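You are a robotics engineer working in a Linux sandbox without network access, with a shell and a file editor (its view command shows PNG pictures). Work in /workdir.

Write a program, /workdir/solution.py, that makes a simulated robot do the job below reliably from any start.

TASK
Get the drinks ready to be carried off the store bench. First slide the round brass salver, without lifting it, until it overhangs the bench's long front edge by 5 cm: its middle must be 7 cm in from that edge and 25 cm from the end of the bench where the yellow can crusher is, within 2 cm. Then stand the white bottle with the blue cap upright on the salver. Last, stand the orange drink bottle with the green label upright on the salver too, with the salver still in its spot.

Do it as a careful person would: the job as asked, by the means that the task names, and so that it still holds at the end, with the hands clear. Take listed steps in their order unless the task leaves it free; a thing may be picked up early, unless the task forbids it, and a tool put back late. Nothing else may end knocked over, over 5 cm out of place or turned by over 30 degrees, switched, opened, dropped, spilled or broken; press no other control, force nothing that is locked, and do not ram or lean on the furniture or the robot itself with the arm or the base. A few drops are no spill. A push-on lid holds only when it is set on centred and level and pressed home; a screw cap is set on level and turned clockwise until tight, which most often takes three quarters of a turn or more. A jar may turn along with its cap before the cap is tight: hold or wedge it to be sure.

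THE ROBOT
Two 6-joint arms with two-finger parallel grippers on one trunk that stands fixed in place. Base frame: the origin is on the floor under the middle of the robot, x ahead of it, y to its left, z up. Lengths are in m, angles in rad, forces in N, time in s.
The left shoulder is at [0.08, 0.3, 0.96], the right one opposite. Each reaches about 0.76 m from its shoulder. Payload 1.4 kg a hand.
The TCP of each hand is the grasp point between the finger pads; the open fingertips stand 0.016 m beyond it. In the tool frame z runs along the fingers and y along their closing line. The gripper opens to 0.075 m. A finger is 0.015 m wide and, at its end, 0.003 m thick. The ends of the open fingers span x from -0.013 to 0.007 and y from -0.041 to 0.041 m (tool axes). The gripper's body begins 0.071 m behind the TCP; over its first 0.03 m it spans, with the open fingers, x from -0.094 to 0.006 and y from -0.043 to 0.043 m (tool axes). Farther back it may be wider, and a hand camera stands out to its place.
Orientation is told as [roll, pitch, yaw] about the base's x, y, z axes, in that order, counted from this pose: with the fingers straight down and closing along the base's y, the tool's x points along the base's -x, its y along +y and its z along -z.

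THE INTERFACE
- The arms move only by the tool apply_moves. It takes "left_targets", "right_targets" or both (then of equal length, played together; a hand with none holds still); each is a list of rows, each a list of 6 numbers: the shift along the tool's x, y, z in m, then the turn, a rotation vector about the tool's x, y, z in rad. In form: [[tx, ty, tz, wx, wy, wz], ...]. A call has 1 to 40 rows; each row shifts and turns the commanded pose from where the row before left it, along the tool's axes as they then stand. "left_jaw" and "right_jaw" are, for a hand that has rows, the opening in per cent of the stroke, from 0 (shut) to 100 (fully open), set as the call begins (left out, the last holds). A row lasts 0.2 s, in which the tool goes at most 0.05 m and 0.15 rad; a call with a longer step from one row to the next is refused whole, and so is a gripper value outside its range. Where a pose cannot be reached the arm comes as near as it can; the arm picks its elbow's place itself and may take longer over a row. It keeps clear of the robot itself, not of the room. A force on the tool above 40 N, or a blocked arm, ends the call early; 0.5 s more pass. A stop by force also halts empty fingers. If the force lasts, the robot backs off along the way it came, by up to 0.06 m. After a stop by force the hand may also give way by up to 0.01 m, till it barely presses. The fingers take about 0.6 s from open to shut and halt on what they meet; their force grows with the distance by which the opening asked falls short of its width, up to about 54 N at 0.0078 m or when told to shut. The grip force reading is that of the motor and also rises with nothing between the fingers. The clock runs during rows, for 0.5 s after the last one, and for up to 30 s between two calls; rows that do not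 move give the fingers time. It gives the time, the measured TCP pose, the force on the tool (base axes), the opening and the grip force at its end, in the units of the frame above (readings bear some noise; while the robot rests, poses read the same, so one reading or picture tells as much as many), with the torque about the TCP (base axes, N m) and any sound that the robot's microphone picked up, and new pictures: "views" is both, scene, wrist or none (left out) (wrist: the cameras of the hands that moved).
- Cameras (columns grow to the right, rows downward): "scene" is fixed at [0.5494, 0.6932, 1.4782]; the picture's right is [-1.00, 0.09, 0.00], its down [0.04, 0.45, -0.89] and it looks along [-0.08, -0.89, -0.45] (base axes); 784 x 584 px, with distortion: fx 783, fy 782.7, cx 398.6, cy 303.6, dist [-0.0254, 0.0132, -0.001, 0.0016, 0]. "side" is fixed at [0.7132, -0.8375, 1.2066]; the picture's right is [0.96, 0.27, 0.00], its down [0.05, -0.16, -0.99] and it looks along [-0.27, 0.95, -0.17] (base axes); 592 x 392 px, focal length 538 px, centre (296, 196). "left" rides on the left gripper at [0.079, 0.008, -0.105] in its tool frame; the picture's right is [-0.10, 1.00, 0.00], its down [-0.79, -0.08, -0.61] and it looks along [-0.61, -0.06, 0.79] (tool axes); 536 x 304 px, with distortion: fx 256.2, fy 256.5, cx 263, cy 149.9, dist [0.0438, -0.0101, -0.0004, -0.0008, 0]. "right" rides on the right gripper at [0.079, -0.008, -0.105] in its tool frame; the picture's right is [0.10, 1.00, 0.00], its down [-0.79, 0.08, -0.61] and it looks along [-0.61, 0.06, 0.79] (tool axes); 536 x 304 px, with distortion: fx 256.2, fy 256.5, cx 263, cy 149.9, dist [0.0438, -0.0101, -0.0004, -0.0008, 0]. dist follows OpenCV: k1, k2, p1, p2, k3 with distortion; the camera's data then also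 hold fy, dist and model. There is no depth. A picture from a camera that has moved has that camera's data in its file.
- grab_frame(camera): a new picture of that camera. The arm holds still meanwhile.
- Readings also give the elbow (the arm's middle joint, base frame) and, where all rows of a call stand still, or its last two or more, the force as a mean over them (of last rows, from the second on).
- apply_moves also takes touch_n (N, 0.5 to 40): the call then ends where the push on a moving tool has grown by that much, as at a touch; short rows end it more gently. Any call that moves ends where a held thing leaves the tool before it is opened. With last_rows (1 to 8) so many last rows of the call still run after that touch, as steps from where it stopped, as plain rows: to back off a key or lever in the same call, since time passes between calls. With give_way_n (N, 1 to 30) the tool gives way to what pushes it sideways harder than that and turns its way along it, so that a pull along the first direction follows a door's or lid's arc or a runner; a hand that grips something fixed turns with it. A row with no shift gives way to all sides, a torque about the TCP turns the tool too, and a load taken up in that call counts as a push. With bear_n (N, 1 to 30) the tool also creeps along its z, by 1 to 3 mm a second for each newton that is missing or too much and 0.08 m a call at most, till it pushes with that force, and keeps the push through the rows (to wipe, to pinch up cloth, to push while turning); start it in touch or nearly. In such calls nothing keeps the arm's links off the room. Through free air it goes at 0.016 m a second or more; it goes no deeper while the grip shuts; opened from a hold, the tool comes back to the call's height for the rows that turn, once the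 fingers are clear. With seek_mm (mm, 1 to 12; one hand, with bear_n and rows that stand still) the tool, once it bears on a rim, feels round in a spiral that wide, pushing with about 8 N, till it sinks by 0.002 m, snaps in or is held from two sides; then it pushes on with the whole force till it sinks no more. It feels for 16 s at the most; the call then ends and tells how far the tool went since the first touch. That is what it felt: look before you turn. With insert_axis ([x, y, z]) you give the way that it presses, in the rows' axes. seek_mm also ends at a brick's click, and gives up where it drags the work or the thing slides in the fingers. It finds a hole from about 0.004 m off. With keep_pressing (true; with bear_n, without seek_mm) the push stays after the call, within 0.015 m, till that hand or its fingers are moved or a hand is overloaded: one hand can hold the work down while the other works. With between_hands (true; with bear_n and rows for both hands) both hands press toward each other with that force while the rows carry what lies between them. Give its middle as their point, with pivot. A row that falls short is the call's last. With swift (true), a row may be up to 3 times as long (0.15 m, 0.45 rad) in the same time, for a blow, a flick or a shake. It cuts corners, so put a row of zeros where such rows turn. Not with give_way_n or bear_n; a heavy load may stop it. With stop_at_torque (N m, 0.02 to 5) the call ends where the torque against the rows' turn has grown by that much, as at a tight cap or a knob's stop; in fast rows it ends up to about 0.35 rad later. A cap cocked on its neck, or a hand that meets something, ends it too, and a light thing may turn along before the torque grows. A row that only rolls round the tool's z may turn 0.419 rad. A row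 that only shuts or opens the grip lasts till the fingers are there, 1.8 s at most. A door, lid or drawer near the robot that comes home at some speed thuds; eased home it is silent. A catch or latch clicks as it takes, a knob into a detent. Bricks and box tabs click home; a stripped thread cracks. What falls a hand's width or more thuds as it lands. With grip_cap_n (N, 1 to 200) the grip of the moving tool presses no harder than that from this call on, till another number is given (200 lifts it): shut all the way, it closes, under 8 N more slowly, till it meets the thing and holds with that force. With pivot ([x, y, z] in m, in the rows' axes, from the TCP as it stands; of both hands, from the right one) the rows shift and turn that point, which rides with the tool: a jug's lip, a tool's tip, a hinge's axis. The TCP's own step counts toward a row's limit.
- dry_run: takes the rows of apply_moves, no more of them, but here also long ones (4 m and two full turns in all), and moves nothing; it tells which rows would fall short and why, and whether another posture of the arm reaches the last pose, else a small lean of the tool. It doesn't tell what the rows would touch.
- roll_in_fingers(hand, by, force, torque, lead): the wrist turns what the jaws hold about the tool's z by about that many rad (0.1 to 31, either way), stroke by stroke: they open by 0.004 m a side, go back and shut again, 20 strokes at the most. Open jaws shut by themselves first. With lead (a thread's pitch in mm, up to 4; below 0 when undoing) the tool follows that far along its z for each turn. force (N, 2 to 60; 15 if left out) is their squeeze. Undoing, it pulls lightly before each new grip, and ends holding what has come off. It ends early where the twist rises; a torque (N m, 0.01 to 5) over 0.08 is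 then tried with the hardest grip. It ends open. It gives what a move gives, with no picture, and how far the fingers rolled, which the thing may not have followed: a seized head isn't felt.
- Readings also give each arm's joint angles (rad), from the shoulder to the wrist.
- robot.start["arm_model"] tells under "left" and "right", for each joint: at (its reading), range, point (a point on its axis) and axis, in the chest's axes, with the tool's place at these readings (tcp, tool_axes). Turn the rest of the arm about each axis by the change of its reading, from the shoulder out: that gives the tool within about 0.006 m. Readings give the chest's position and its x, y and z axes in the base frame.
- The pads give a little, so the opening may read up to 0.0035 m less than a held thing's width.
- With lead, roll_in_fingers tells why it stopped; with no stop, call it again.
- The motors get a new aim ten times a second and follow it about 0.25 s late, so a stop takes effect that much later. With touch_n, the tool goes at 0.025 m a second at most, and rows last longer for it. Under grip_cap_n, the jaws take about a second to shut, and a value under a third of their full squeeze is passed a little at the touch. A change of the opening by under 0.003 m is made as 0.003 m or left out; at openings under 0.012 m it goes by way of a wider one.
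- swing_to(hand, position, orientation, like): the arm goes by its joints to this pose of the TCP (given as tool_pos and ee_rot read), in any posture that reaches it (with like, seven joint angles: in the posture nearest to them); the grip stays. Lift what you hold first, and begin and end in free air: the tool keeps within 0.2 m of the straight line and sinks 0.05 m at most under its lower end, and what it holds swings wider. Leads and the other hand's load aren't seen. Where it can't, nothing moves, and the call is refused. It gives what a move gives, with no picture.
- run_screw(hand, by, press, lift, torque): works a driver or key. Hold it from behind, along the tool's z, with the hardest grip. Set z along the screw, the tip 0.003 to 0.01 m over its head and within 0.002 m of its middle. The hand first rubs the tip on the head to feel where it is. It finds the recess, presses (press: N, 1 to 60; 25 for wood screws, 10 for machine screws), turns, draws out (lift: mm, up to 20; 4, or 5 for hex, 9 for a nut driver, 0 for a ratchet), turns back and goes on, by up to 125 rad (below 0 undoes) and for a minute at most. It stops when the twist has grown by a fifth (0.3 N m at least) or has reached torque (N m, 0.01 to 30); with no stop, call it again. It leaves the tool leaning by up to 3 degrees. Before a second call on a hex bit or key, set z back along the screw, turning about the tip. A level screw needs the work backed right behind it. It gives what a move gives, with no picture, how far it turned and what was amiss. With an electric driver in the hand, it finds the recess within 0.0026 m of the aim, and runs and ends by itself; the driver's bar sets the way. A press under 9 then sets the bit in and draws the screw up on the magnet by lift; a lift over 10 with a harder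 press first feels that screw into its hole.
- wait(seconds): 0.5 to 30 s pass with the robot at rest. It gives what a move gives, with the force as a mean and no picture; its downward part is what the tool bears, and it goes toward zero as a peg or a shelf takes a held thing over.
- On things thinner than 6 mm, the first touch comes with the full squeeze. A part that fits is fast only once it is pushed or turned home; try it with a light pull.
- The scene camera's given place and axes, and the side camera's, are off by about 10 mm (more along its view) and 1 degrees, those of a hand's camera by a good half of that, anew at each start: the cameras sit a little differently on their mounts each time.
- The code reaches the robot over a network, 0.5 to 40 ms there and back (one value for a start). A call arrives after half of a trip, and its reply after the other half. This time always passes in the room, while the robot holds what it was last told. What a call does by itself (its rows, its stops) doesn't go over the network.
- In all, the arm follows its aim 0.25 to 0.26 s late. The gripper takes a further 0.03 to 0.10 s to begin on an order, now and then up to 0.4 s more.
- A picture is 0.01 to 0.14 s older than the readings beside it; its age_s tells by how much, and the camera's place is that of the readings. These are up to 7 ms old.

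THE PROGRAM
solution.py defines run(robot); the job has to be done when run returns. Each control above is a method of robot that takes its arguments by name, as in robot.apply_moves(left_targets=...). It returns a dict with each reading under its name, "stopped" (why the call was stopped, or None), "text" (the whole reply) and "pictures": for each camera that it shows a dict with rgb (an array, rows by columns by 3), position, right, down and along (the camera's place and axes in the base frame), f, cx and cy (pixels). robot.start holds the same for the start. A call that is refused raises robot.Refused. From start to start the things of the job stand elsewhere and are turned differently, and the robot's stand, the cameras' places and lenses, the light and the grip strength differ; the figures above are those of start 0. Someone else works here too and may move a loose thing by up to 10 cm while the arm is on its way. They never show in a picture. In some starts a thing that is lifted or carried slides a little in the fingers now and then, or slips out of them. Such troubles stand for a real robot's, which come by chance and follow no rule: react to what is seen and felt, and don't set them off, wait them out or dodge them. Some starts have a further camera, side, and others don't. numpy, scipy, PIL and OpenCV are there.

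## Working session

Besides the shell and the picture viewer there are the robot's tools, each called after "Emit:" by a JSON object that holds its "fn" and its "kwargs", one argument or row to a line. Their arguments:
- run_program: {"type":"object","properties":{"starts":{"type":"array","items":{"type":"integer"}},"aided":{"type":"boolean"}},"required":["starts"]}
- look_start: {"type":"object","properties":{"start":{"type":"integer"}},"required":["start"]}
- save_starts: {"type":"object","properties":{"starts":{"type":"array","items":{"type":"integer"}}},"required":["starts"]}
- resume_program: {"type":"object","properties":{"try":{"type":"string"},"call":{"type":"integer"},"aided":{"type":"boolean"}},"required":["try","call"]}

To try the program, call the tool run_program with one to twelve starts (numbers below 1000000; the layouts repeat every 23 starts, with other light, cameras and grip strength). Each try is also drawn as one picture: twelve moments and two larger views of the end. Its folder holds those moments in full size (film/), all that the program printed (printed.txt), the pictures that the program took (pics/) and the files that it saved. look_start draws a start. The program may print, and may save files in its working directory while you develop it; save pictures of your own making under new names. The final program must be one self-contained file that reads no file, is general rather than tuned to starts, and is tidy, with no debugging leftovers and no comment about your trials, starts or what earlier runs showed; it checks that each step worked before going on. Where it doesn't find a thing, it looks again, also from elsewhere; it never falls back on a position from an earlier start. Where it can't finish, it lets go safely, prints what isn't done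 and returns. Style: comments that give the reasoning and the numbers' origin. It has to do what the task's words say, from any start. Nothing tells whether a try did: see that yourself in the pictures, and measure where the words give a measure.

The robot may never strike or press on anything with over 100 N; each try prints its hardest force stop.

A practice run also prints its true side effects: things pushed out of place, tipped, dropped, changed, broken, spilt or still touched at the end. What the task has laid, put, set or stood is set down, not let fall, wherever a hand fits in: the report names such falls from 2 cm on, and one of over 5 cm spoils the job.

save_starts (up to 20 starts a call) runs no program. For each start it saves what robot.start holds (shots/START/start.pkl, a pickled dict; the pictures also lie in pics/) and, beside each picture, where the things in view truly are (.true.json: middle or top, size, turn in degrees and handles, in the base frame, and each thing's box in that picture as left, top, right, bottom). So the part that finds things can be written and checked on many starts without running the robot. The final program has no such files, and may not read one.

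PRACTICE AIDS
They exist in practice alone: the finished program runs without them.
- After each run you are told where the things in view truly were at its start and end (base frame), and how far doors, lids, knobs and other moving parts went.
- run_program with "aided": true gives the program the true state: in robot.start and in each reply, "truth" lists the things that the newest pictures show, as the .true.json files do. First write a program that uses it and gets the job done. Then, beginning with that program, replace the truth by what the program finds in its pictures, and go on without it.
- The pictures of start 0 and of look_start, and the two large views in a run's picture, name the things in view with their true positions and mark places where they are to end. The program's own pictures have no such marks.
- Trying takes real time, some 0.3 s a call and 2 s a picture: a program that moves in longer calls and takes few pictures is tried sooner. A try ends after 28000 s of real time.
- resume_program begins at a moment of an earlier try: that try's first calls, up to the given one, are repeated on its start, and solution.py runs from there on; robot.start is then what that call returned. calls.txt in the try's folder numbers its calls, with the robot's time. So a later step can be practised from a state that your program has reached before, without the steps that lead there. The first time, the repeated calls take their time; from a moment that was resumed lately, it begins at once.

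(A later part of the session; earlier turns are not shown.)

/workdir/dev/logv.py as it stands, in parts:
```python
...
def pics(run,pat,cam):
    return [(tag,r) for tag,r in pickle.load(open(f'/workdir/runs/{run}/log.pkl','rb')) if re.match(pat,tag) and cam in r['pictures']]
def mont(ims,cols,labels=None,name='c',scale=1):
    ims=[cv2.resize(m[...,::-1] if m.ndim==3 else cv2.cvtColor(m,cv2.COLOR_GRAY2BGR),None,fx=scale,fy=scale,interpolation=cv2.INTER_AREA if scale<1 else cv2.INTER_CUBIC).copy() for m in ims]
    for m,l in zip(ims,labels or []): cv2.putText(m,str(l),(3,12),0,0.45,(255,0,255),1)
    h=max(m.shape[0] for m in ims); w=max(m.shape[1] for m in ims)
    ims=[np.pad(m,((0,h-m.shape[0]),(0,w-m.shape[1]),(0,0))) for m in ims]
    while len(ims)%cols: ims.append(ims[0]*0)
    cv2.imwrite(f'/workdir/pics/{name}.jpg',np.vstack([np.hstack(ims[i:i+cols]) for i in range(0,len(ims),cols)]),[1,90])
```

View /workdir/pics/c.jpg

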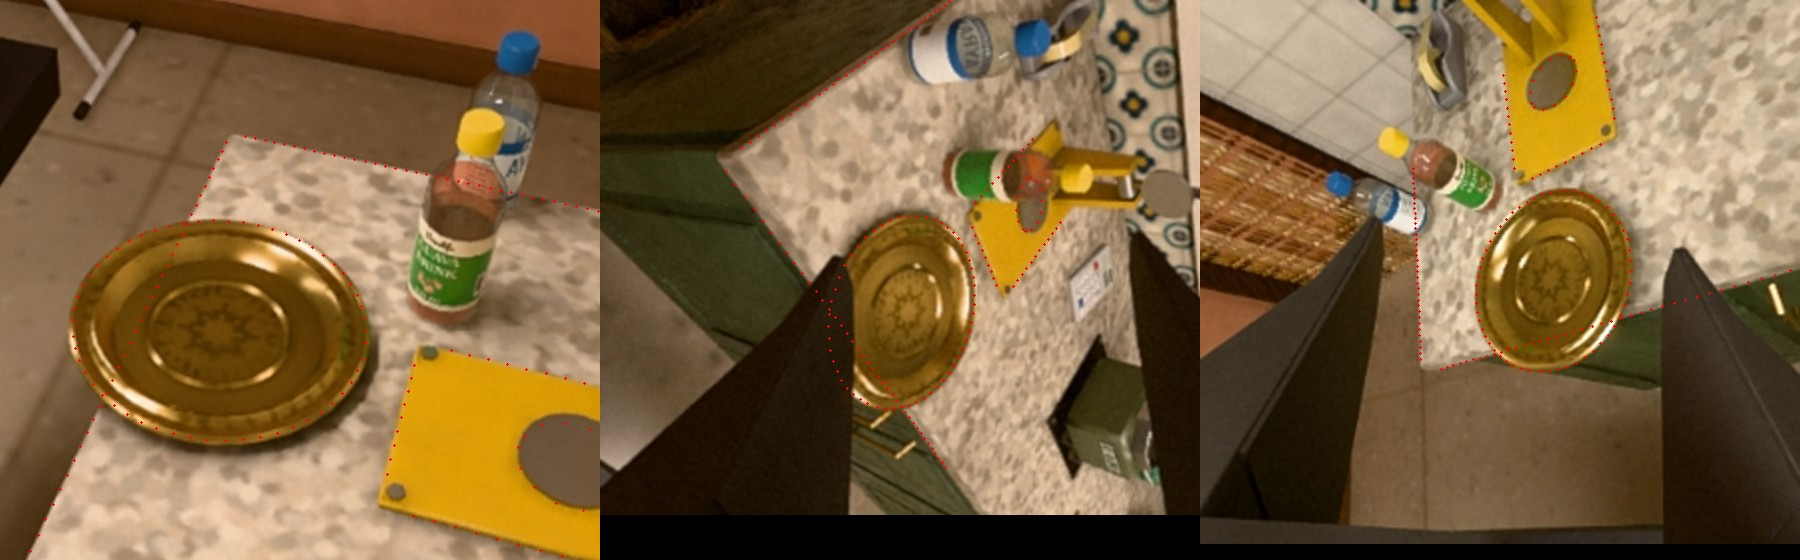

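```bash
cd /workdir/dev && ls -la && cat p0_head.py p1_arm.py
```

```text
total 97224
drwxr-xr-x 2 agent agent     4096 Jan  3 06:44 .
drwxr-xr-x 7 agent agent     4096 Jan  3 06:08 ..
-rw-r--r-- 1 agent agent     1811 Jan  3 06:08 base_exp.py
-rw-r--r-- 1 agent agent     2582 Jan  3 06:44 cal.py
-rw-r--r-- 1 agent agent     1027 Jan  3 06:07 common.py
-rw-r--r-- 1 agent agent     1391 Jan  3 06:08 e1.py
-rw-r--r-- 1 agent agent     1617 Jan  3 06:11 e2.py
-rw-r--r-- 1 agent agent     2305 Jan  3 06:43 ev.py
-rw-r--r-- 1 agent agent 99459494 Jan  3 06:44 keep.pkl
-rw-r--r-- 1 agent agent     1225 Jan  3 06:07 kin.py
-rw-r--r-- 1 agent agent      833 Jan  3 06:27 logv.py
-rw-r--r-- 1 agent agent      640 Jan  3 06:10 mont.py
-rw-r--r-- 1 agent agent     2015 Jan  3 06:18 p0_head.py
-rw-r--r-- 1 agent agent     7751 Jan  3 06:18 p1_arm.py
-rw-r--r-- 1 agent agent     3150 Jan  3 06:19 p2_layout.py
-rw-r--r-- 1 agent agent    10402 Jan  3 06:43 p3_see.py
-rw-r--r-- 1 agent agent     5690 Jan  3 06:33 stub_job.py
-rw-r--r-- 1 agent agent     4475 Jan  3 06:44 truefix.pkl
-rw-r--r-- 1 agent agent     2199 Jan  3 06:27 watchopt.py
"""Slides the brass salver to its spot on the bench and stands the two bottles on it.

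The right hand drags the salver with its shut fingertips, the left hand carries the bottles by
their caps, and the hand that is idle lends its camera to the fixed one. All lengths are in m, in
the base frame unless a comment says otherwise.
"""
import itertools
from dataclasses import dataclass

import cv2
import numpy as np
from scipy.optimize import least_squares
from scipy.spatial.transform import Rotation

UP = np.array([0.0, 0.0, 1.0])
DEG = np.pi / 180

# Sizes of the furniture and of the things. Where they are is always taken from the pictures.
BENCH_Z = 0.9
SALVER_RADIUS, SALVER_HEIGHT = 0.1185, 0.018
PLATE_HALF, PLATE_HEIGHT = np.array([0.13, 0.08]), 0.01   # the can crusher's base plate


@dataclass(frozen=True)
class Bottle:
    name: str
    height: float
    radius: float
    cap_radius: float
    cap_height: float
    weight: float   # N: the contents printed on the label, and some 25 g of plastic


WHITE = Bottle("white bottle", 0.17, 0.0275, 0.0155, 0.022, 2.8)
ORANGE = Bottle("orange bottle", 0.19, 0.0285, 0.015, 0.022, 3.5)


class Trouble(Exception):
    """A step that cannot be finished; the message says why."""


def turn(vector):
    return cv2.Rodrigues(np.asarray(vector, float))[0]


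def turn_between(a, b):
    """The rotation vector, in the base frame, that takes the axes a to the axes b."""
    return Rotation.from_matrix(b @ a.T).as_rotvec()


def at_height(xy, z):
    xy = np.asarray(xy, float)[..., :2]
    return np.concatenate([xy, np.broadcast_to(z, xy.shape[:-1])[..., None]], -1)


def length(v):
    return np.linalg.norm(v, axis=-1)


def heading(angle):
    return np.stack([np.cos(angle), np.sin(angle)], -1)


def grid(centre, reach, step):
    """Points of the plane in a square about centre."""
    ticks = np.arange(-round(reach / step), round(reach / step) + 1) * step
    return np.asarray(centre)[:2] + np.stack(np.meshgrid(ticks, ticks), -1).reshape(-1, 2)


# ---------------------------------------------------------------------------------- the arms

@dataclass
class Pose:
    p: np.ndarray   # the TCP
    R: np.ndarray   # the tool's axes, as columns

    def shifted(self, by):
        return Pose(self.p + by, self.R)

    def backed(self, by):
        return self.shifted(-by * self.R[:, 2])

    def carry(self, points):
        """Points of the tool frame in the base frame."""
        return self.p + np.asarray(points) @ self.R.T

    def line_to(self, end, step, turn_step=0.08):
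        spin = turn_between(self.R, end.R)
        n = int(max(length(end.p - self.p) / step, length(spin) / turn_step)) + 1
        return [Pose(self.p + (end.p - self.p) * k / n, turn(spin * k / n) @ self.R) for k in range(1, n + 1)]


def pointing(azimuth, dip):
    """Tool axes with the fingers along this azimuth, dip below level, and a level closing line."""
    z = np.r_[heading(azimuth) * np.cos(dip), -np.sin(dip)]
    y = np.r_[heading(azimuth + np.pi / 2), 0.0]
    return np.c_[np.cross(y, z), y, z]


class Arm:
    JOINTS = [0, 1, 3, 4, 5, 6]   # the third of the seven readings is no joint on this arm
    # N m / rad, from each joint's lag against its torque: three strong motors and a soft wrist.
    STIFFNESS = np.array([80.0, 80.0, 80.0, 12.0, 12.0, 12.0])
    STROKE = 0.075

    def __init__(self, robot, side):
        self.robot, self.side, self.reading = robot, side, robot.start
        model = robot.start["arm_model"][side]
        chest = Pose(np.array(robot.start["chest position"]), np.array(robot.start["chest axes"]).T)
        self.q0, self.range = (np.array(model[key])[self.JOINTS] for key in ("at", "range"))
        self.points = chest.carry(model["point"])[self.JOINTS]
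        self.axes = (np.array(model["axis"]) @ chest.R.T)[self.JOINTS]
        self.tool = Pose(chest.carry(model["tcp"]), chest.R @ np.array(model["tool_axes"]).T)
        self.foot = self.points[0, :2]
        self.aim = self.pose        # the commanded pose, from which the rows count
        self.load = np.zeros(3)     # the outer force on the tool that the aim allows for

    @property
    def pose(self):
        fingers_down = np.diag([-1.0, 1.0, -1.0])
        rotation = Rotation.from_euler("xyz", self.reading[self.side + "_ee_rot"]).as_matrix()
        return Pose(np.array(self.reading[self.side + "_tool_pos"]), rotation @ fingers_down)

    @property
    def q(self):
        return np.array(self.reading[self.side + "_joint angles"])[self.JOINTS]

    @property
    def gap(self):
        return self.reading[self.side + "_finger_gap"]

    def azimuth(self, point):
        return np.arctan2(point[1] - self.foot[1], point[0] - self.foot[0])

    def forward(self, q):
        """The tool's pose, the joints' places and the Jacobian at these joint angles."""
        R, t, points, axes = np.eye(3), np.zeros(3), [], []
        for point, axis, angle in zip(self.points, self.axes, q - self.q0):
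            points.append(R @ point + t)
            axes.append(R @ axis)
            R = R @ turn(axis * angle)
            t = points[-1] - R @ point
        pose, points, axes = Pose(R @ self.tool.p + t, R @ self.tool.R), np.array(points), np.array(axes)
        return pose, points, np.c_[np.cross(axes, pose.p - points), axes].T

    def solve(self, pose, q=None):
        """Joint angles nearest to reaching the pose, and whether they do reach it."""
        q = self.q0 if q is None else q
        weights = np.array([1, 1, 1, 0.2, 0.2, 0.2])   # a turn counts at about the hand's length
        for _ in range(25):
            now, _, jacobian = self.forward(q)
            error = weights * np.r_[pose.p - now.p, cv2.Rodrigues(pose.R @ now.R.T)[0].ravel()]
            if length(error) < 5e-4:
                return q, True
            jacobian = weights[:, None] * jacobian
            step = np.linalg.solve(jacobian.T @ jacobian + 1e-4 * np.eye(6), jacobian.T @ error)
            q = np.clip(q + step / max(1, 2.5 * np.abs(step).max()), *self.range.T)
            q[2] = max(q[2], 0.36)   # the elbow is stretched at 0.24: stay on the elbow-up side of it
        return q, False

    def reaches(self, poses):
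        q = None
        for pose in poses:
            q, reached = self.solve(pose, q)
            if not reached:
                return False
        return True

    def aim_for(self, pose, load, q):
        """The command under which the soft joints come to rest at pose while load acts on the tool."""
        jacobian = self.forward(q)[2]
        give = jacobian @ (jacobian[:3].T @ load / self.STIFFNESS)
        return Pose(pose.p - give[:3], turn(-give[3:]) @ pose.R)

    def send(self, rows, gap=None, **options):
        options[self.side + "_targets"] = np.asarray(rows, float).tolist()
        if gap is not None:
            options[self.side + "_jaw"] = float(np.clip(100 * gap / self.STROKE, 0, 100))
        self.reading = self.robot.apply_moves(**options)
        if self.reading["stopped"]:
            self.aim = self.pose   # a stop makes the measured pose the commanded one
        return not self.reading["stopped"]

    def follow(self, poses, load=None):
        """Goes through the poses, one a row, while the load changes evenly. False if it was stopped."""
        loads = np.linspace(self.load, self.load if load is None else load, len(poses) + 1)[1:]
        rows, q = [], self.q
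        for pose, self.load in zip(poses, loads):
            if self.load.any():
                q = self.solve(pose, q)[0]
                pose = self.aim_for(pose, self.load, q)
            for aim in self.aim.line_to(pose, 0.048, 0.145):
                rows.append(np.r_[(aim.p - self.aim.p) @ self.aim.R, turn_between(self.aim.R, aim.R) @ self.aim.R])
                self.aim = aim
        return all(self.send(rows[k:k + 40]) for k in range(0, len(rows), 40))

    def go(self, pose, step=0.015, load=None):
        """A straight move, counted from where the tool really is, so that what it trails by is made up."""
        self.aim = self.aim_for(self.pose, self.load, self.q)
        return self.follow(self.pose.line_to(pose, step), load)

    def settle(self, pose, within=0.003, tries=2):
        for _ in range(tries):
            if length(pose.p - self.pose.p) < within and length(turn_between(pose.R, self.pose.R)) < 1.5 * DEG:
                break
            if not self.go(pose, 0.008):
                return False
        return True

    def bear(self, load):
        """Takes up or gives up a load over a second, without moving the tool."""
        return self.follow([self.pose] * 5, np.asarray(load, float))

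    def jaw(self, gap, rows=2, **options):
        return self.send(np.zeros((rows, 6)), gap, **options)

    def sweep(self, poses):
        """A way through the poses that is straight in the joints, so that all of it is in reach."""
        way, q = [], self.q
        for pose in poses:
            end = self.solve(pose)[0]
            n = int(np.max(np.abs(end - q) / [0.06, 0.07, 0.09, 0.11, 0.11, 0.11])) + 1
            way += [self.forward(between)[0] for between in np.linspace(q, end, n + 1)[1:]]
            q = end
        return way

    def hand(self, gap):
        """Balls (centre in the tool frame, radius) that cover fingers, gripper, wrist and camera."""
        balls = [(-0.044, 0, -0.15, 0.045), (-0.044, 0, -0.21, 0.05),
                 (0.083, 0, -0.11, 0.028), (0.045, 0, -0.112, 0.018), (0.015, 0, -0.112, 0.018)]
        for side in (-1, 1):
            balls += [(-0.003, side * (gap / 2), 0.006, 0.01), (-0.01, side * (gap / 2), -0.022, 0.017),
                      (-0.02, side * (gap / 2 + 0.008), -0.056, 0.026), (-0.044, side * 0.015, -0.09, 0.05)]
        return np.array(balls)
```

```bash
cd /workdir/dev && cat p2_layout.py p3_see.py
```

```text
# ---------------------------------------------------------------------------------- what is where

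@dataclass
class Place:
    foot: np.ndarray   # the middle of a bottle's bottom
    axis: np.ndarray   # from there toward its cap

    @property
    def upright(self):
        return self.axis[2] > 0.9

    def at(self, height):
        return self.foot + np.multiply.outer(height, self.axis)


def bottle_balls(bottle, place):
    """Balls (centre, radius) that cover a bottle: the body up to the shoulder, then neck and cap."""
    heights = np.r_[np.linspace(0.02, bottle.height - 0.06, 6), bottle.height - 0.03, bottle.height - 0.01]
    radii = [bottle.radius + 0.002] * 6 + [bottle.cap_radius + 0.003] * 2
    return np.c_[place.at(heights), radii]


class Layout:
    """The bench and the things on it, as last seen."""

    def __init__(self):
        self.corner = None    # where the front edge meets the end with the can crusher
        self.yaw = 0.0        # the heading from the front edge straight into the bench
        self.plate = None
        self.salver = None
        self.places = {}

    @property
    def inward(self):
        """Unit vectors away from the front edge and away from the end."""
        return heading(np.array([self.yaw, self.yaw - np.pi / 2]))

    @property
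    def spot(self):
        """The task's place for the salver's middle."""
        return self.corner + np.array([0.07, 0.25]) @ self.inward

    def inset(self, xy):
        """How far inside the bench's top these points are."""
        return np.min((xy - self.corner) @ self.inward.T, -1)

    def floor(self, xy, radius=0.0):
        """The height of what a disc of this radius would stand on."""
        on_plate = np.all(np.abs((xy - self.plate) @ self.inward.T) < PLATE_HALF + np.expand_dims(radius, -1), -1)
        on_salver = length(xy - self.salver) < SALVER_RADIUS + radius
        return BENCH_Z + np.maximum(on_plate * PLATE_HEIGHT, on_salver * SALVER_HEIGHT)

    def obstacles(self, without=None):
        # The crusher's post and upright lever stand on the rear third of its plate.
        post = self.plate + 0.07 * self.inward[0]
        balls = [[[*post, BENCH_Z + z, 0.06] for z in np.arange(0.03, 0.6, 0.04)]]
        return np.concatenate(balls + [bottle_balls(b, place) for b, place in self.places.items() if b != without])

    def room(self, balls, without=None):
        """The least air between these balls and what stands on the bench."""
        others = self.obstacles(without)
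        return np.min(length(balls[:, None, :3] - others[:, :3]) - balls[:, 3:] - others[:, 3])

    def headroom(self, balls):
        """The least air between these balls and the bench, the salver or the plate."""
        above = balls[:, 2] - self.floor(balls[:, :2], balls[:, 3])
        beside = np.minimum(-self.inset(balls[:, :2]), length(balls[:, :2] - self.salver) - SALVER_RADIUS)
        return np.min(np.maximum(above, beside) - balls[:, 3])


def swept(balls, poses):
    """Balls given in the tool frame, at each of the poses."""
    return np.concatenate([np.c_[pose.carry(balls[:, :3]), balls[:, 3]] for pose in poses])


# ---------------------------------------------------------------------------------- pictures

class View:
    """A picture and its camera. Things are told by their contrast with what is right beside them,
    in a colour ratio, so that brightness, colour cast and haze matter little."""

    def __init__(self, picture, fixed, fix=None):
        self.given = Pose(np.array(picture["position"], float),
                          np.array([picture["right"], picture["down"], picture["along"]], float).T)
        self.focal = np.array([picture["f"], picture.get("fy", picture["f"])])
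        self.centre = np.array([picture["cx"], picture["cy"]])
        self.dist = np.array(picture.get("dist", np.zeros(5)), float)
        # How far the given place and axes may be off, as the robot's description tells.
        self.doubt = np.repeat([0.01, 1 * DEG] if fixed else [0.01, 3 * DEG], 3)
        self.fix = np.zeros(6) if fix is None else fix.copy()   # the correction: a shift and a turn
        r, g, b = cv2.split(cv2.GaussianBlur(np.float32(picture["rgb"]), (0, 0), 0.7))

        def excess(a, over):
            return (a - over) / (a + over + 60)   # the 60 keeps the grain of dark parts down

        self.maps = {"yellow": excess(np.minimum(r, g), b), "blue": np.maximum(excess(b, r), 0),
                     "green": np.maximum(excess(g, np.maximum(r, b)), 0),
                     "pale": b / np.percentile(b, 85)}   # the bench is bluer than floor, wall and cabinet

    def camera(self, fix=None):
        fix = self.fix if fix is None else fix
        return Pose(self.given.p + fix[:3], turn(fix[3:]) @ self.given.R)

    def rays(self, points):
        camera = self.camera()
        return (points - camera.p) @ camera.R

    def pixels(self, points):
        rays = self.rays(points)
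        depth = np.maximum(rays[..., 2], 1e-3)
        x, y = np.clip(rays[..., 0] / depth, -1.5, 1.5), np.clip(rays[..., 1] / depth, -1.5, 1.5)
        k1, k2, p1, p2, k3 = self.dist
        r2 = x * x + y * y
        scale = 1 + r2 * (k1 + r2 * (k2 + r2 * k3))
        bent = np.stack([x * scale + 2 * p1 * x * y + p2 * (r2 + 2 * x * x),
                         y * scale + 2 * p2 * x * y + p1 * (r2 + 2 * y * y)], -1)
        return bent * self.focal + self.centre

    def read(self, colour, points):
        """The map's values where these points show; nan outside the picture."""
        pixels = np.float32(self.pixels(points)).reshape(-1, 1, 2)
        values = [cv2.remap(self.maps[colour], pixels[k:k + 30000], None, cv2.INTER_LINEAR, borderValue=np.nan)
                  for k in range(0, len(pixels), 30000)]   # remap takes 32767 rows at most
        return np.concatenate(values).reshape(points.shape[:-1])

    def contrast(self, colour, points, normals, margin):
        """From -1 to 1: how clearly the colour ends at these points, going along the normals."""
        step = self.read(colour, points - margin * normals) - self.read(colour, points + margin * normals)
        return np.tanh(np.nan_to_num(step) / CLEAR_STEP[colour])


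CLEAR_STEP = {"yellow": 0.15, "blue": 0.2, "green": 0.15, "pale": 0.3}


@dataclass
class Outline:
    """Points of a flat thing's edge, from its anchor in the layout, with their outward normals."""
    anchor: str
    colour: str
    points: np.ndarray
    normals: np.ndarray
    top: float      # heights over the bench at which the outline shows: on the side facing
    bottom: float   # away from a camera, and on the side facing it

    def seen_from(self, view, anchor, yaw):
        axes = heading(np.array([yaw, yaw + np.pi / 2]))
        points, normals = np.asarray(anchor)[..., None, :] + self.points @ axes, self.normals @ axes
        facing = np.sum((view.camera().p[:2] - points) * normals, -1) > 0
        return at_height(points, BENCH_Z + np.where(facing, self.bottom, self.top)), at_height(normals, 0.0)


def straight(start, end, count):
    """Points of an edge that has its thing on the left, and their normals."""
    along = np.subtract(end, start) / length(np.subtract(end, start))
    return np.linspace(start, end, count), np.tile([along[1], -along[0]], (count, 1))


def circle(radius, count, centre=(0, 0)):
    """Points of a circle and their normals; a negative radius makes it a hole."""
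    normals = heading(np.arange(count) * 2 * np.pi / count)
    return centre + radius * normals, normals


def plate_edges():
    """The plate's front, its sides as far as the post leaves them in view, and its grey anvil."""
    x, y = PLATE_HALF
    parts = [straight((-x, y - 0.025), (-x, 0.025 - y), 9), circle(-ANVIL[0], 14, (ANVIL[1], 0)),
             straight((0.025 - x, -y), (0.06, -y), 12), straight((0.06, y), (0.025 - x, y), 12)]
    return [np.concatenate(column) for column in zip(*parts)]


ANVIL = 0.042, 0.0
SALVER = Outline("salver", "yellow", *circle(SALVER_RADIUS, 56), 0.017, 0.012)
PLATE = Outline("plate", "yellow", *plate_edges(), PLATE_HEIGHT, 0.003)
FRONT = Outline("corner", "pale", *straight((0, -0.015), (0, -0.55), 40), 0.0, -0.028)
END = Outline("corner", "pale", *straight((0.36, 0), (0.015, 0), 36), 0.0, -0.005)


def outline_score(view, outline, anchors, yaw, margin):
    return view.contrast(outline.colour, *outline.seen_from(view, anchors, yaw), margin).mean(-1)


def search(score, centre, reach):
    """The point within reach of centre with the best score(points, margin), and that score."""
    for step, margin in (0.016, 0.02), (0.004, 0.012):
        points = grid(centre, reach, step)
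        scores = score(points, margin)
        centre, reach = points[scores.argmax()], 1.5 * step
    return centre, scores.max()


def align(view, layout):
    """Turns and shifts a camera over the bench till it shows salver and plate where the layout has them."""
    tries = []
    for yaw in np.arange(-9, 10, 3) * DEG:
        arm = view.given.p - at_height(layout.salver, BENCH_Z)
        view.fix = np.r_[turn(yaw * UP) @ arm - arm, yaw * UP]
        shift, score = search(lambda shifts, margin: sum(
            outline_score(view, outline, getattr(layout, outline.anchor) + shifts, layout.yaw, margin)
            for outline in (SALVER, PLATE)) / 2, (0, 0), 0.16)
        tries.append((score, view.fix - np.r_[shift, np.zeros(4)]))
    score, view.fix = max(tries, key=lambda entry: entry[0])
    return score


def trace(view, outline, layout, window):
    """Where the picture shows the outline, within window of where the layout has it: the indices of
    the points found, their rays, their heights and how far each may be off on the bench."""
    points, normals = outline.seen_from(view, getattr(layout, outline.anchor), layout.yaw)
    across = np.arange(-window - 0.003, window + 0.0031, 0.0005)
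    values = view.read(outline.colour, points[:, None] + across[:, None] * normals[:, None])
    falls = np.nan_to_num(values[:, :-12] + values[:, 3:-9] - values[:, 9:-3] - values[:, 12:]) / 2
    best = falls.argmax(1)
    found = np.flatnonzero((falls.max(1) > 0.25 * CLEAR_STEP[outline.colour]) & (best > 0)
                           & (best < falls.shape[1] - 1) & np.isfinite(values).all(1))
    edge = points + across[6 + best, None] * normals
    tangent = view.pixels(edge + 0.001 * np.cross(UP, normals)) - view.pixels(edge)
    outward = view.pixels(edge + 0.001 * normals) - view.pixels(edge)
    area = np.abs(tangent[:, 0] * outward[:, 1] - tangent[:, 1] * outward[:, 0])
    pixel = 0.001 * length(tangent)[found] / area[found]
    return found, view.rays(edge[found]), edge[found, 2], np.hypot(pixel, 0.0015)


def adjust(views, outlines, layout, window):
    """Fits the cameras and the layout together to the traced outlines. The known sizes of salver
    and plate take out the cameras' errors, which alone would be 2 to 6 cm on the bench. Gives, for
    each view and outline, the share of the outline that is found where the fit has it."""
    anchors = sorted({outline.anchor for outline in outlines})
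    traces = [(k, outline, trace(view, outline, layout, window))
              for k, view in enumerate(views) for outline in outlines]
    doubt = np.r_[np.concatenate([view.doubt for view in views]), YAWDOUBT]

    def misses(x):
        cameras = [view.camera(fix) for view, fix in zip(views, x[:len(doubt) - 1].reshape(-1, 6))]
        where = dict(zip(anchors, x[len(doubt):].reshape(-1, 2)))
        axes = heading(x[len(doubt) - 1] + np.array([0, np.pi / 2]))
        for k, outline, (found, rays, heights, spread) in traces:
            rays = rays @ cameras[k].R.T
            hits = cameras[k].p[:2] + rays[:, :2] * ((heights - cameras[k].p[2]) / rays[:, 2])[:, None]
            off = (hits - where[outline.anchor]) @ axes.T - outline.points[found]
            yield np.sum(off * outline.normals[found], -1) / spread

    def residuals(x):
        miss = np.concatenate(list(misses(x)))
        # Cauchy's loss for the points, as some lie on a finger's or a bottle's edge instead.
        return np.r_[np.sign(miss) * np.sqrt(np.log1p(miss ** 2)), x[:len(doubt)] / doubt, (x - start) / 0.3]

    start = np.concatenate([view.fix for view in views] + [[layout.yaw]] + [getattr(layout, a) for a in anchors])
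    x = least_squares(residuals, start, method="lm", x_scale=0.01, ftol=1e-4).x
    for view, fix in zip(views, x[:len(doubt) - 1].reshape(-1, 6)):
        view.fix = fix
    layout.yaw = x[len(doubt) - 1]
    for anchor, xy in zip(anchors, x[len(doubt):].reshape(-1, 2)):
        setattr(layout, anchor, xy)
    shares = [np.sum(np.abs(miss) < 1.5) / len(outline.points) for miss, (_, outline, _) in zip(misses(x), traces)]
    return np.reshape(shares, (len(views), len(outlines)))


YAWDOUBT = 1 * DEG


def find_corner(views, layout):
    """The edges are the lines, before the crusher's plate and beyond it, at which the pale top ends
    in all views alike; lines on floor and wall fall elsewhere in each view."""
    corner = layout.plate - np.array([0.3, 0.25]) @ layout.inward   # only a place to search from
    for _ in range(2):
        for outline, inward, half in zip((FRONT, END), layout.inward, PLATE_HALF):
            depths = np.arange(half + 0.03, 0.55, 0.003)
            corners = corner + np.outer((layout.plate - corner) @ inward - depths, inward)
            scores = sum(outline_score(view, outline, corners, layout.yaw, 0.008) for view in views)
            corner = corners[scores.argmax()]
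    return corner
```

```bash
cd /workdir/dev && cat ev.py stub_job.py logv.py common.py; ls /workdir/runs | tail -40
```

```text
import sys,glob,pickle,time,re
exec(''.join(open(f).read() for f in ('p0_head.py','p1_arm.py','p2_layout.py','p3_see.py')))
from logv import mont
np.set_printoptions(precision=2,suppress=True,linewidth=220)
CORNER={0:(.39,.2),2:(.39,.35),8:(.34,.3),4:(.44,.25),9:(.39,.25),11:(.39,.3),14:(.34,.3),15:(.39,.35),18:(.34,.3),21:(.39,.25),6:(.39,.25),12:(.39,.25),17:(.44,.15),16:(.39,.3),1:(.39,.3)}
def groups(run):
    out=[]
    for tag,r in pickle.load(open(run+'/log.pkl','rb')):
        if not r.get('pictures'): continue
        if not out or out[-1][0]!=tag or any(c in out[-1][1] for c in r['pictures']): out.append((tag,{},{}))
        out[-1][1].update(r['pictures']); out[-1][2].update({t['name'][:5]:t for t in r.get('truth',[])})
    return out
def draw(v,lay,outlines,pic):
    m=cv2.resize(pic['rgb'],None,fx=2,fy=2,interpolation=cv2.INTER_CUBIC)
    for o in outlines:
        for u in v.pixels(o.seen_from(v,getattr(lay,o.anchor),lay.yaw)[0]): cv2.circle(m,tuple(np.int32(np.round(u*2+.5))),1,(255,0,0),-1)
    return m
def first(P,cams=('scene','left','right')):
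    views=[View(P[c],c in('scene','side')) for c in cams]; lay=Layout()
    c=[[search(lambda pts,m:outline_score(v,o,pts,0,m),(0.6,-0.05),0.36) for o in (SALVER,PLATE)] for v in views]
    b=max(c,key=lambda e:min(e[0][1],e[1][1])); lay.salver,lay.plate=b[0][0],b[1][0]
    al=[align(v,lay) for v in views]
    for w in (0.02,0.012,0.008): adjust(views,(SALVER,PLATE),lay,w)
    lay.corner=find_corner(views,lay)
    for w in (0.015,0.01,0.008): sh=adjust(views,(SALVER,PLATE,FRONT,END),lay,w)
    return views,lay,sh,np.array([[e[1] for e in x] for x in c]).ravel(),np.array(al)
if __name__=='__main__':
  keep=[]
  for run in sorted(glob.glob('../runs/008*')):
    st=int(run.split('start')[1])
    for tag,P,T in groups(run):
        if tag not in('survey','slid','end'): continue
        t=time.time(); views,lay,sh,sc,al=first(P)
        sv=np.array(T['brass']['centre'][:2]); co=np.array(CORNER[st%23])
        print(st,tag,'rel',((lay.salver-lay.corner)@lay.inward.T*[1,-1]-(sv-co)).round(3)*1000,'abs',(lay.salver-sv).round(3)*1000,'yaw %.1f'%(lay.yaw/DEG),sc,al,sh.ravel().round(1),'%.1fs'%(time.time()-t))
        keep.append((st,tag,P,T,[v.fix for v in views],vars(lay)))
  pickle.dump(keep,open('keep.pkl','wb'))
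import pickle
LOG=[]
def tr(r,n):
    for t in r['truth']: SEEN[t['name']]=t
    t=[t for k,t in SEEN.items() if k.startswith(n) and 'door' not in k]
    return t[0] if t else None
SEEN={}
class Rec:
    def __init__(s,robot): s.r=robot; s.start=robot.start; s.Refused=robot.Refused; s.tag=''; s.last=None
    def log(s,r):
        if r['pictures']:
            LOG.append((s.tag,{k:v for k,v in r.items() if k!='text'}))
            if r.get('truth'):
                t=[(tr(r,n)['centre'],tr(r,n)['tilt']) for n in ('brass','ayran','guava') if tr(r,n)]
                if t!=s.last: print(' T',s.tag,[x for x in t if x not in (s.last or [])])
                s.last=t
        if r.get('stopped'): print('   STOP',s.tag,r['time'],r['stopped'][:110])
        snd=[l for l in r['text'].split('\n') if 'sound' in l or 'heard' in l]
        if snd: print('   ',snd)
        return r
    def apply_moves(s,**k): return s.log(s.r.apply_moves(**k))
    def grab_frame(s,**k): return s.log(s.r.grab_frame(**k))
def watch(arm,az,r=0.175,z=1.13):
    return Pose(at_height(arm.foot+r*heading(az),z),pointing(az,58*DEG))
def run(robot):
    robot=Rec(robot)
    try: job(robot)
    finally: pickle.dump(LOG,open('log.pkl','wb'))
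def job(robot):
    np.set_printoptions(precision=3,suppress=True)
    L,R=Arm(robot,'left'),Arm(robot,'right')
    W={L:L.forward(np.array([-0.18,-0.5,1.22,1.47,1.38,-1.88]))[0],R:R.forward(np.array([1.0,-0.43,1.07,1.48,2.15,-1.9]))[0]}
    def look(tag,*cams):
        robot.tag=tag
        for c in cams: r=robot.grab_frame(camera=c)
        return r
    for a in (L,R):
        back=Pose(np.r_[0.27,a.pose.p[1],0.9],a.pose.R)
        a.follow(a.pose.line_to(back,0.03)+back.line_to(back.shifted([-0.02,0,0.1]),0.03))
        a.follow(a.sweep([W[a]]))
    r=look('survey','left','right','scene',*(['side'] if 'side' in robot.start['pictures'] else []))
    pass
    corner=np.array(tr(r,'store bench')['top'][:2])+[-0.28,1.05] if tr(r,'store bench') else np.array(tr(r,'can crusher')['centre'][:2])+[-0.392,0.3]; spot=corner+[0.07,-0.25]
    print('corner',corner,'spot',spot)
    tip=np.array([0.004,0,0.016])
    for k in range(2):
        sv=np.array(tr(r,'brass')['centre'][:2])
        print('salver off',(sv-spot)*1000)
        if length(sv-spot)<0.006: break
        def touch(xy,dip,z=0.918):
            M=pointing(R.azimuth(xy),dip*DEG); return Pose(at_height(xy,z)-M@tip,M)
        dip=next(d for d in range(80,30,-5) if R.reaches([touch(p,d+5,z) for p in (sv,spot) for z in (0.9,0.97)]))
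        R.follow(R.sweep([touch(sv,dip,1.08),touch(sv,dip,0.98)])); R.jaw(0,rows=1,grip_cap_n=200)
        r=look('over','left','scene'); sv=np.array(tr(r,'brass')['centre'][:2])
        R.go(touch(sv,dip,0.938)); R.go(touch(sv,dip,0.908),0.005); z0=R.pose.carry(tip); R.bear([0,0,7])
        t0=R.pose.carry(tip); d=spot-sv; u=d/length(d)
        R.bear([*(-3.5*u),7]); t1=R.pose.carry(tip)
        end=touch(t0[:2]+d,dip,t0[2])
        R.go(end,0.008); t2=R.pose.carry(tip); f=R.reading['right_force']
        R.settle(end); t3=R.pose.carry(tip)
        R.bear([0,0,0]); t4=R.pose.carry(tip)
        print('dip',dip,'touch',z0[2].round(3),'end',*[((t-end.carry(tip))*1000)[:2].round() for t in (t2,t3,t4)])
        R.go(R.pose.shifted(0.08*UP))
        R.aim=R.pose; R.follow(R.sweep([W[R]])); R.jaw(0.075,rows=1)
        r=look('slid','left','right','scene')
    R.jaw(0.075)
    for b,n,dy in ((WHITE,'ayran',-0.045),(ORANGE,'guava',0.045)):
      for attempt in range(4):
        r=look('find','right','scene','left')
        if tr(r,n)['tilt']>20: print('TOPPLED'); return
        def grasp(xy,dip,z):
            M=pointing(L.azimuth(xy),dip*DEG); return Pose(at_height(xy,z+b.height-0.012)+0.008*M[:,2],M)
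        old=None
        for k in range(3):
            xy=np.array(tr(r,n)['centre'][:2]); z=tr(r,n)['foot_top_z'][0]; goal=np.array(tr(r,'brass')['centre'][:2])+[0,dy]
            if old is not None and length(xy-old)<0.005: break
            old=xy
            dip=next(d for d in range(20,-20,-5) if L.reaches([grasp(xy,d,0.93),grasp(goal,d,0.96)]))
            g=grasp(xy,dip,z)
            L.follow(L.sweep([g.backed(0.12).shifted(0.1*UP),g.backed(0.09)] if k==0 else [g.backed(0.09)]))
            r=look('pre '+n,'left','right','scene')
        L.go(g.backed(0.05)); r=look('near '+n,'left')
        if length(np.array(tr(r,n)['centre'][:2])-xy)>0.005: print('MOVED LATE'); L.go(g.backed(0.12)); continue
        L.go(g,0.01); L.settle(g); r=look('at '+n,'left')
        L.jaw(0,rows=1,grip_cap_n=10); L.jaw(0,rows=2,grip_cap_n=200); print('dip',dip,'gap',L.gap,((L.pose.p-g.p)*1000).round())
        g=L.pose
        def held(p,zz):
            M=turn(UP*(L.azimuth(p)-L.azimuth(xy))); return Pose(at_height(p,zz)+M@(g.p-at_height(xy,z)),M@g.R)
        robot.tag='lift'
        ok=L.bear(-b.weight*UP) and L.go(held(xy,0.938),0.006) and L.settle(held(xy,0.938),0.005)
        r=look('lifted '+n,'left','scene')
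        if ok:
            via=np.array([min(xy[0],goal[0]+0.02),xy[1]])
            robot.tag='carry'
            ok=L.follow(L.pose.line_to(held(via,0.938),0.015)+held(via,0.938).line_to(held(goal,0.938),0.015)) and L.settle(held(goal,0.938))
            r=look('hover '+n,'left','right','scene'); print('goal',goal)
        if ok:
            robot.tag='down'
            ok=L.go(held(goal,0.914),0.004); e1=L.pose.p-held(goal,0.918).p
            ok=ok and L.bear(0.5*UP); e2=L.pose.p-held(goal,0.918).p
        L.load=np.zeros(3)
        L.jaw(0.075,rows=3); L.go(L.pose.backed(0.08))
        L.aim=L.pose; L.follow(L.sweep([L.pose.backed(0.03).shifted(0.1*UP),W[L]]))
        if ok: break
    look('end','left','right','scene')
import pickle,sys,cv2,numpy as np,re
def pics(run,pat,cam):
    return [(tag,r) for tag,r in pickle.load(open(f'/workdir/runs/{run}/log.pkl','rb')) if re.match(pat,tag) and cam in r['pictures']]
def mont(ims,cols,labels=None,name='c',scale=1):
    ims=[cv2.resize(m[...,::-1] if m.ndim==3 else cv2.cvtColor(m,cv2.COLOR_GRAY2BGR),None,fx=scale,fy=scale,interpolation=cv2.INTER_AREA if scale<1 else cv2.INTER_CUBIC).copy() for m in ims]
    for m,l in zip(ims,labels or []): cv2.putText(m,str(l),(3,12),0,0.45,(255,0,255),1)
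    h=max(m.shape[0] for m in ims); w=max(m.shape[1] for m in ims)
    ims=[np.pad(m,((0,h-m.shape[0]),(0,w-m.shape[1]),(0,0))) for m in ims]
    while len(ims)%cols: ims.append(ims[0]*0)
    cv2.imwrite(f'/workdir/pics/{name}.jpg',np.vstack([np.hstack(ims[i:i+cols]) for i in range(0,len(ims),cols)]),[1,90])
import pickle, json, glob, numpy as np, cv2
def load(i):
    s=pickle.load(open(f'/workdir/shots/{i}/start.pkl','rb'))
    th={}
    for f in glob.glob(f'/workdir/shots/{i}/pics/*.true.json'):
        for t in json.load(open(f))['things']:
            if 'size' in t: th[t['name'][:5]]=t
    return s,th
def proj(p,X):
    X=np.asarray(X,float); d=X-np.array(p['position'])
    z=d@np.array(p['along']); x=d@np.array(p['right'])/z; y=d@np.array(p['down'])/z
    k1,k2,p1,p2,k3=p.get('dist',[0]*5)
    r2=x*x+y*y; f=1+k1*r2+k2*r2*r2+k3*r2**3
    xd=x*f+2*p1*x*y+p2*(r2+2*x*x); yd=y*f+p1*(r2+2*y*y)+2*p2*x*y
    bad=(z<0.01)|(r2>3)
    return np.where(bad[...,None],-1e4,np.stack([p['f']*xd+p['cx'],p.get('fy',p['f'])*yd+p['cy']],-1))
def top(p,z=0.9,x0=0.25,x1=1.0,y0=-0.45,y1=0.5,res=0.002):
    xs=np.arange(x1,x0,-res); ys=np.arange(y1,y0,-res)
    X,Y=np.meshgrid(xs,ys,indexing='ij')
    uv=proj(p,np.stack([X,Y,np.full_like(X,z)],-1)).astype(np.float32)
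    return cv2.remap(p['rgb'],uv[...,0],uv[...,1],cv2.INTER_LINEAR)
003_start1
004_start16
005_start0
005_start16
005_start2
006_start0
006_start16
007_start17
008_start0
008_start11
008_start14
008_start15
008_start18
008_start2
008_start21
008_start29
008_start35
008_start4
008_start8
008_start9
```

View /workdir/start0/pics/000_scene.png

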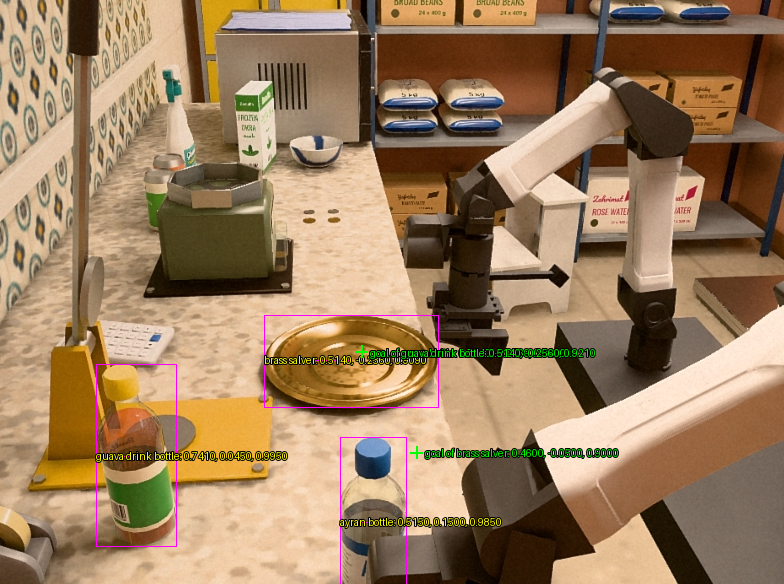

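```bash
cd /workdir/dev && cat cal.py; python3 - <<'E'
from logv import *
ims=[];lab=[]
for run in ('008_start9','008_start11','008_start18'):
    for cam in ('scene','left','right'):
        t,r=pics(run,'find',cam)[0]
        m=r['pictures'][cam]['rgb']; m=cv2.resize(m,(536,int(m.shape[0]*536/m.shape[1])))
        ims.append(m); lab.append(run+cam)
mont(ims,3,lab)
E
nproc; free -g
```

```text
from ev import *
from scipy.sparse import lil_matrix
keep=[k for k in pickle.load(open('keep.pkl','rb')) if k[1]!='end']
D=[]
for st,tag,P,T,fx,lv in keep:
    lay=Layout(); vars(lay).update(lv)
    for c,f in zip(('scene','left','right'),fx):
        v=View(P[c],c=='scene',f)
        D.append((v,c,np.array(T['brass']['centre'][:2]),np.array(CORNER[st%23]),[trace(v,o,lay,0.012) for o in (SALVER,PLATE,FRONT,END)])); v.maps=None
names='sr st sb px py phy ar ax pb fo fb eo eb'.split()
g0=np.array([0,.017,.012,.35,-.3,0,0,0,.003,0,-.028,0,-.005]); G=len(g0)
def one(g,fix,d):
    v,c,sv,co,trs=d; cam=v.camera(fix); out=[]; p=dict(zip(names,g))
    for o,(found,rays,h,sp) in zip((SALVER,PLATE,FRONT,END),trs):
        facing=np.isclose(h,BENCH_Z+o.bottom); n=o.normals[found]; pts=o.points[found].copy()
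        if o is SALVER: a=sv; z=np.where(facing,p['sb'],p['st']); off=p['sr']
        if o is PLATE:
            a=co+[p['px'],p['py']]; anv=(found>=9)&(found<23); z=np.where(facing&~anv,p['pb'],0.01); off=np.where(anv,-p['ar'],np.where(found>=23,p['phy'],0)); pts[anv,0]+=p['ax']
        if o is FRONT: a=co; z=np.where(facing,p['fb'],0); off=p['fo']
        if o is END: a=co; z=np.where(facing,p['eb'],0); off=p['eo']
        r=rays@cam.R.T; hit=cam.p[:2]+r[:,:2]*((BENCH_Z+z-cam.p[2])/r[:,2])[:,None]
        out.append((np.sum((hit-a-pts)*n,-1)-off,sp,found,facing))
    return out
def res(x):
    R=[]
    for i,d in enumerate(D):
        f=x[G+6*i:G+6*i+6]; m=np.concatenate([e[0]/e[1] for e in one(x[:G],f,d)])
        R.append(np.r_[np.sign(m)*np.sqrt(np.log1p(m*m)),f/d[0].doubt])
    return R
x0=np.concatenate([g0]+[d[0].fix for d in D]); R=res(x0); S=lil_matrix((sum(map(len,R)),len(x0)),dtype=int); k=0
for i,r in enumerate(R): S[k:k+len(r),:G]=1; S[k:k+len(r),G+6*i:G+6*i+6]=1; k+=len(r)
x=least_squares(lambda x:np.concatenate(res(x)),x0,jac_sparsity=S,x_scale='jac',max_nfev=60).x
print(dict(zip(names,(x[:G]*1000).round(1).tolist())))
for c in ('scene','left','right'):
    F=np.array([x[G+6*i:G+6*i+6] for i,d in enumerate(D) if d[1]==c])*np.repeat([1000,57.3],3); print(c,F.mean(0),F.std(0))
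    O=[one(x[:G],x[G+6*i:G+6*i+6],d) for i,d in enumerate(D) if d[1]==c]
    for j,n in enumerate('SPFE'):
        m=np.concatenate([o[j][0] for o in O])*1000; print('  ',n,np.percentile(m,[5,25,50,75,95]).round(1),end='')
    m=np.concatenate([o[0][0] for o in O])*1000; f=np.concatenate([o[0][2] for o in O]); print('\n   salver by angle',np.array([np.median(m[f//7==k]) for k in range(8)]).round(1))
pickle.dump(x[G:].reshape(-1,3,6),open('truefix.pkl','wb'))
2
               total        used        free      shared  buff/cache   available
Mem:               3           0           2           0           0           3
Swap:              0           0           0
```

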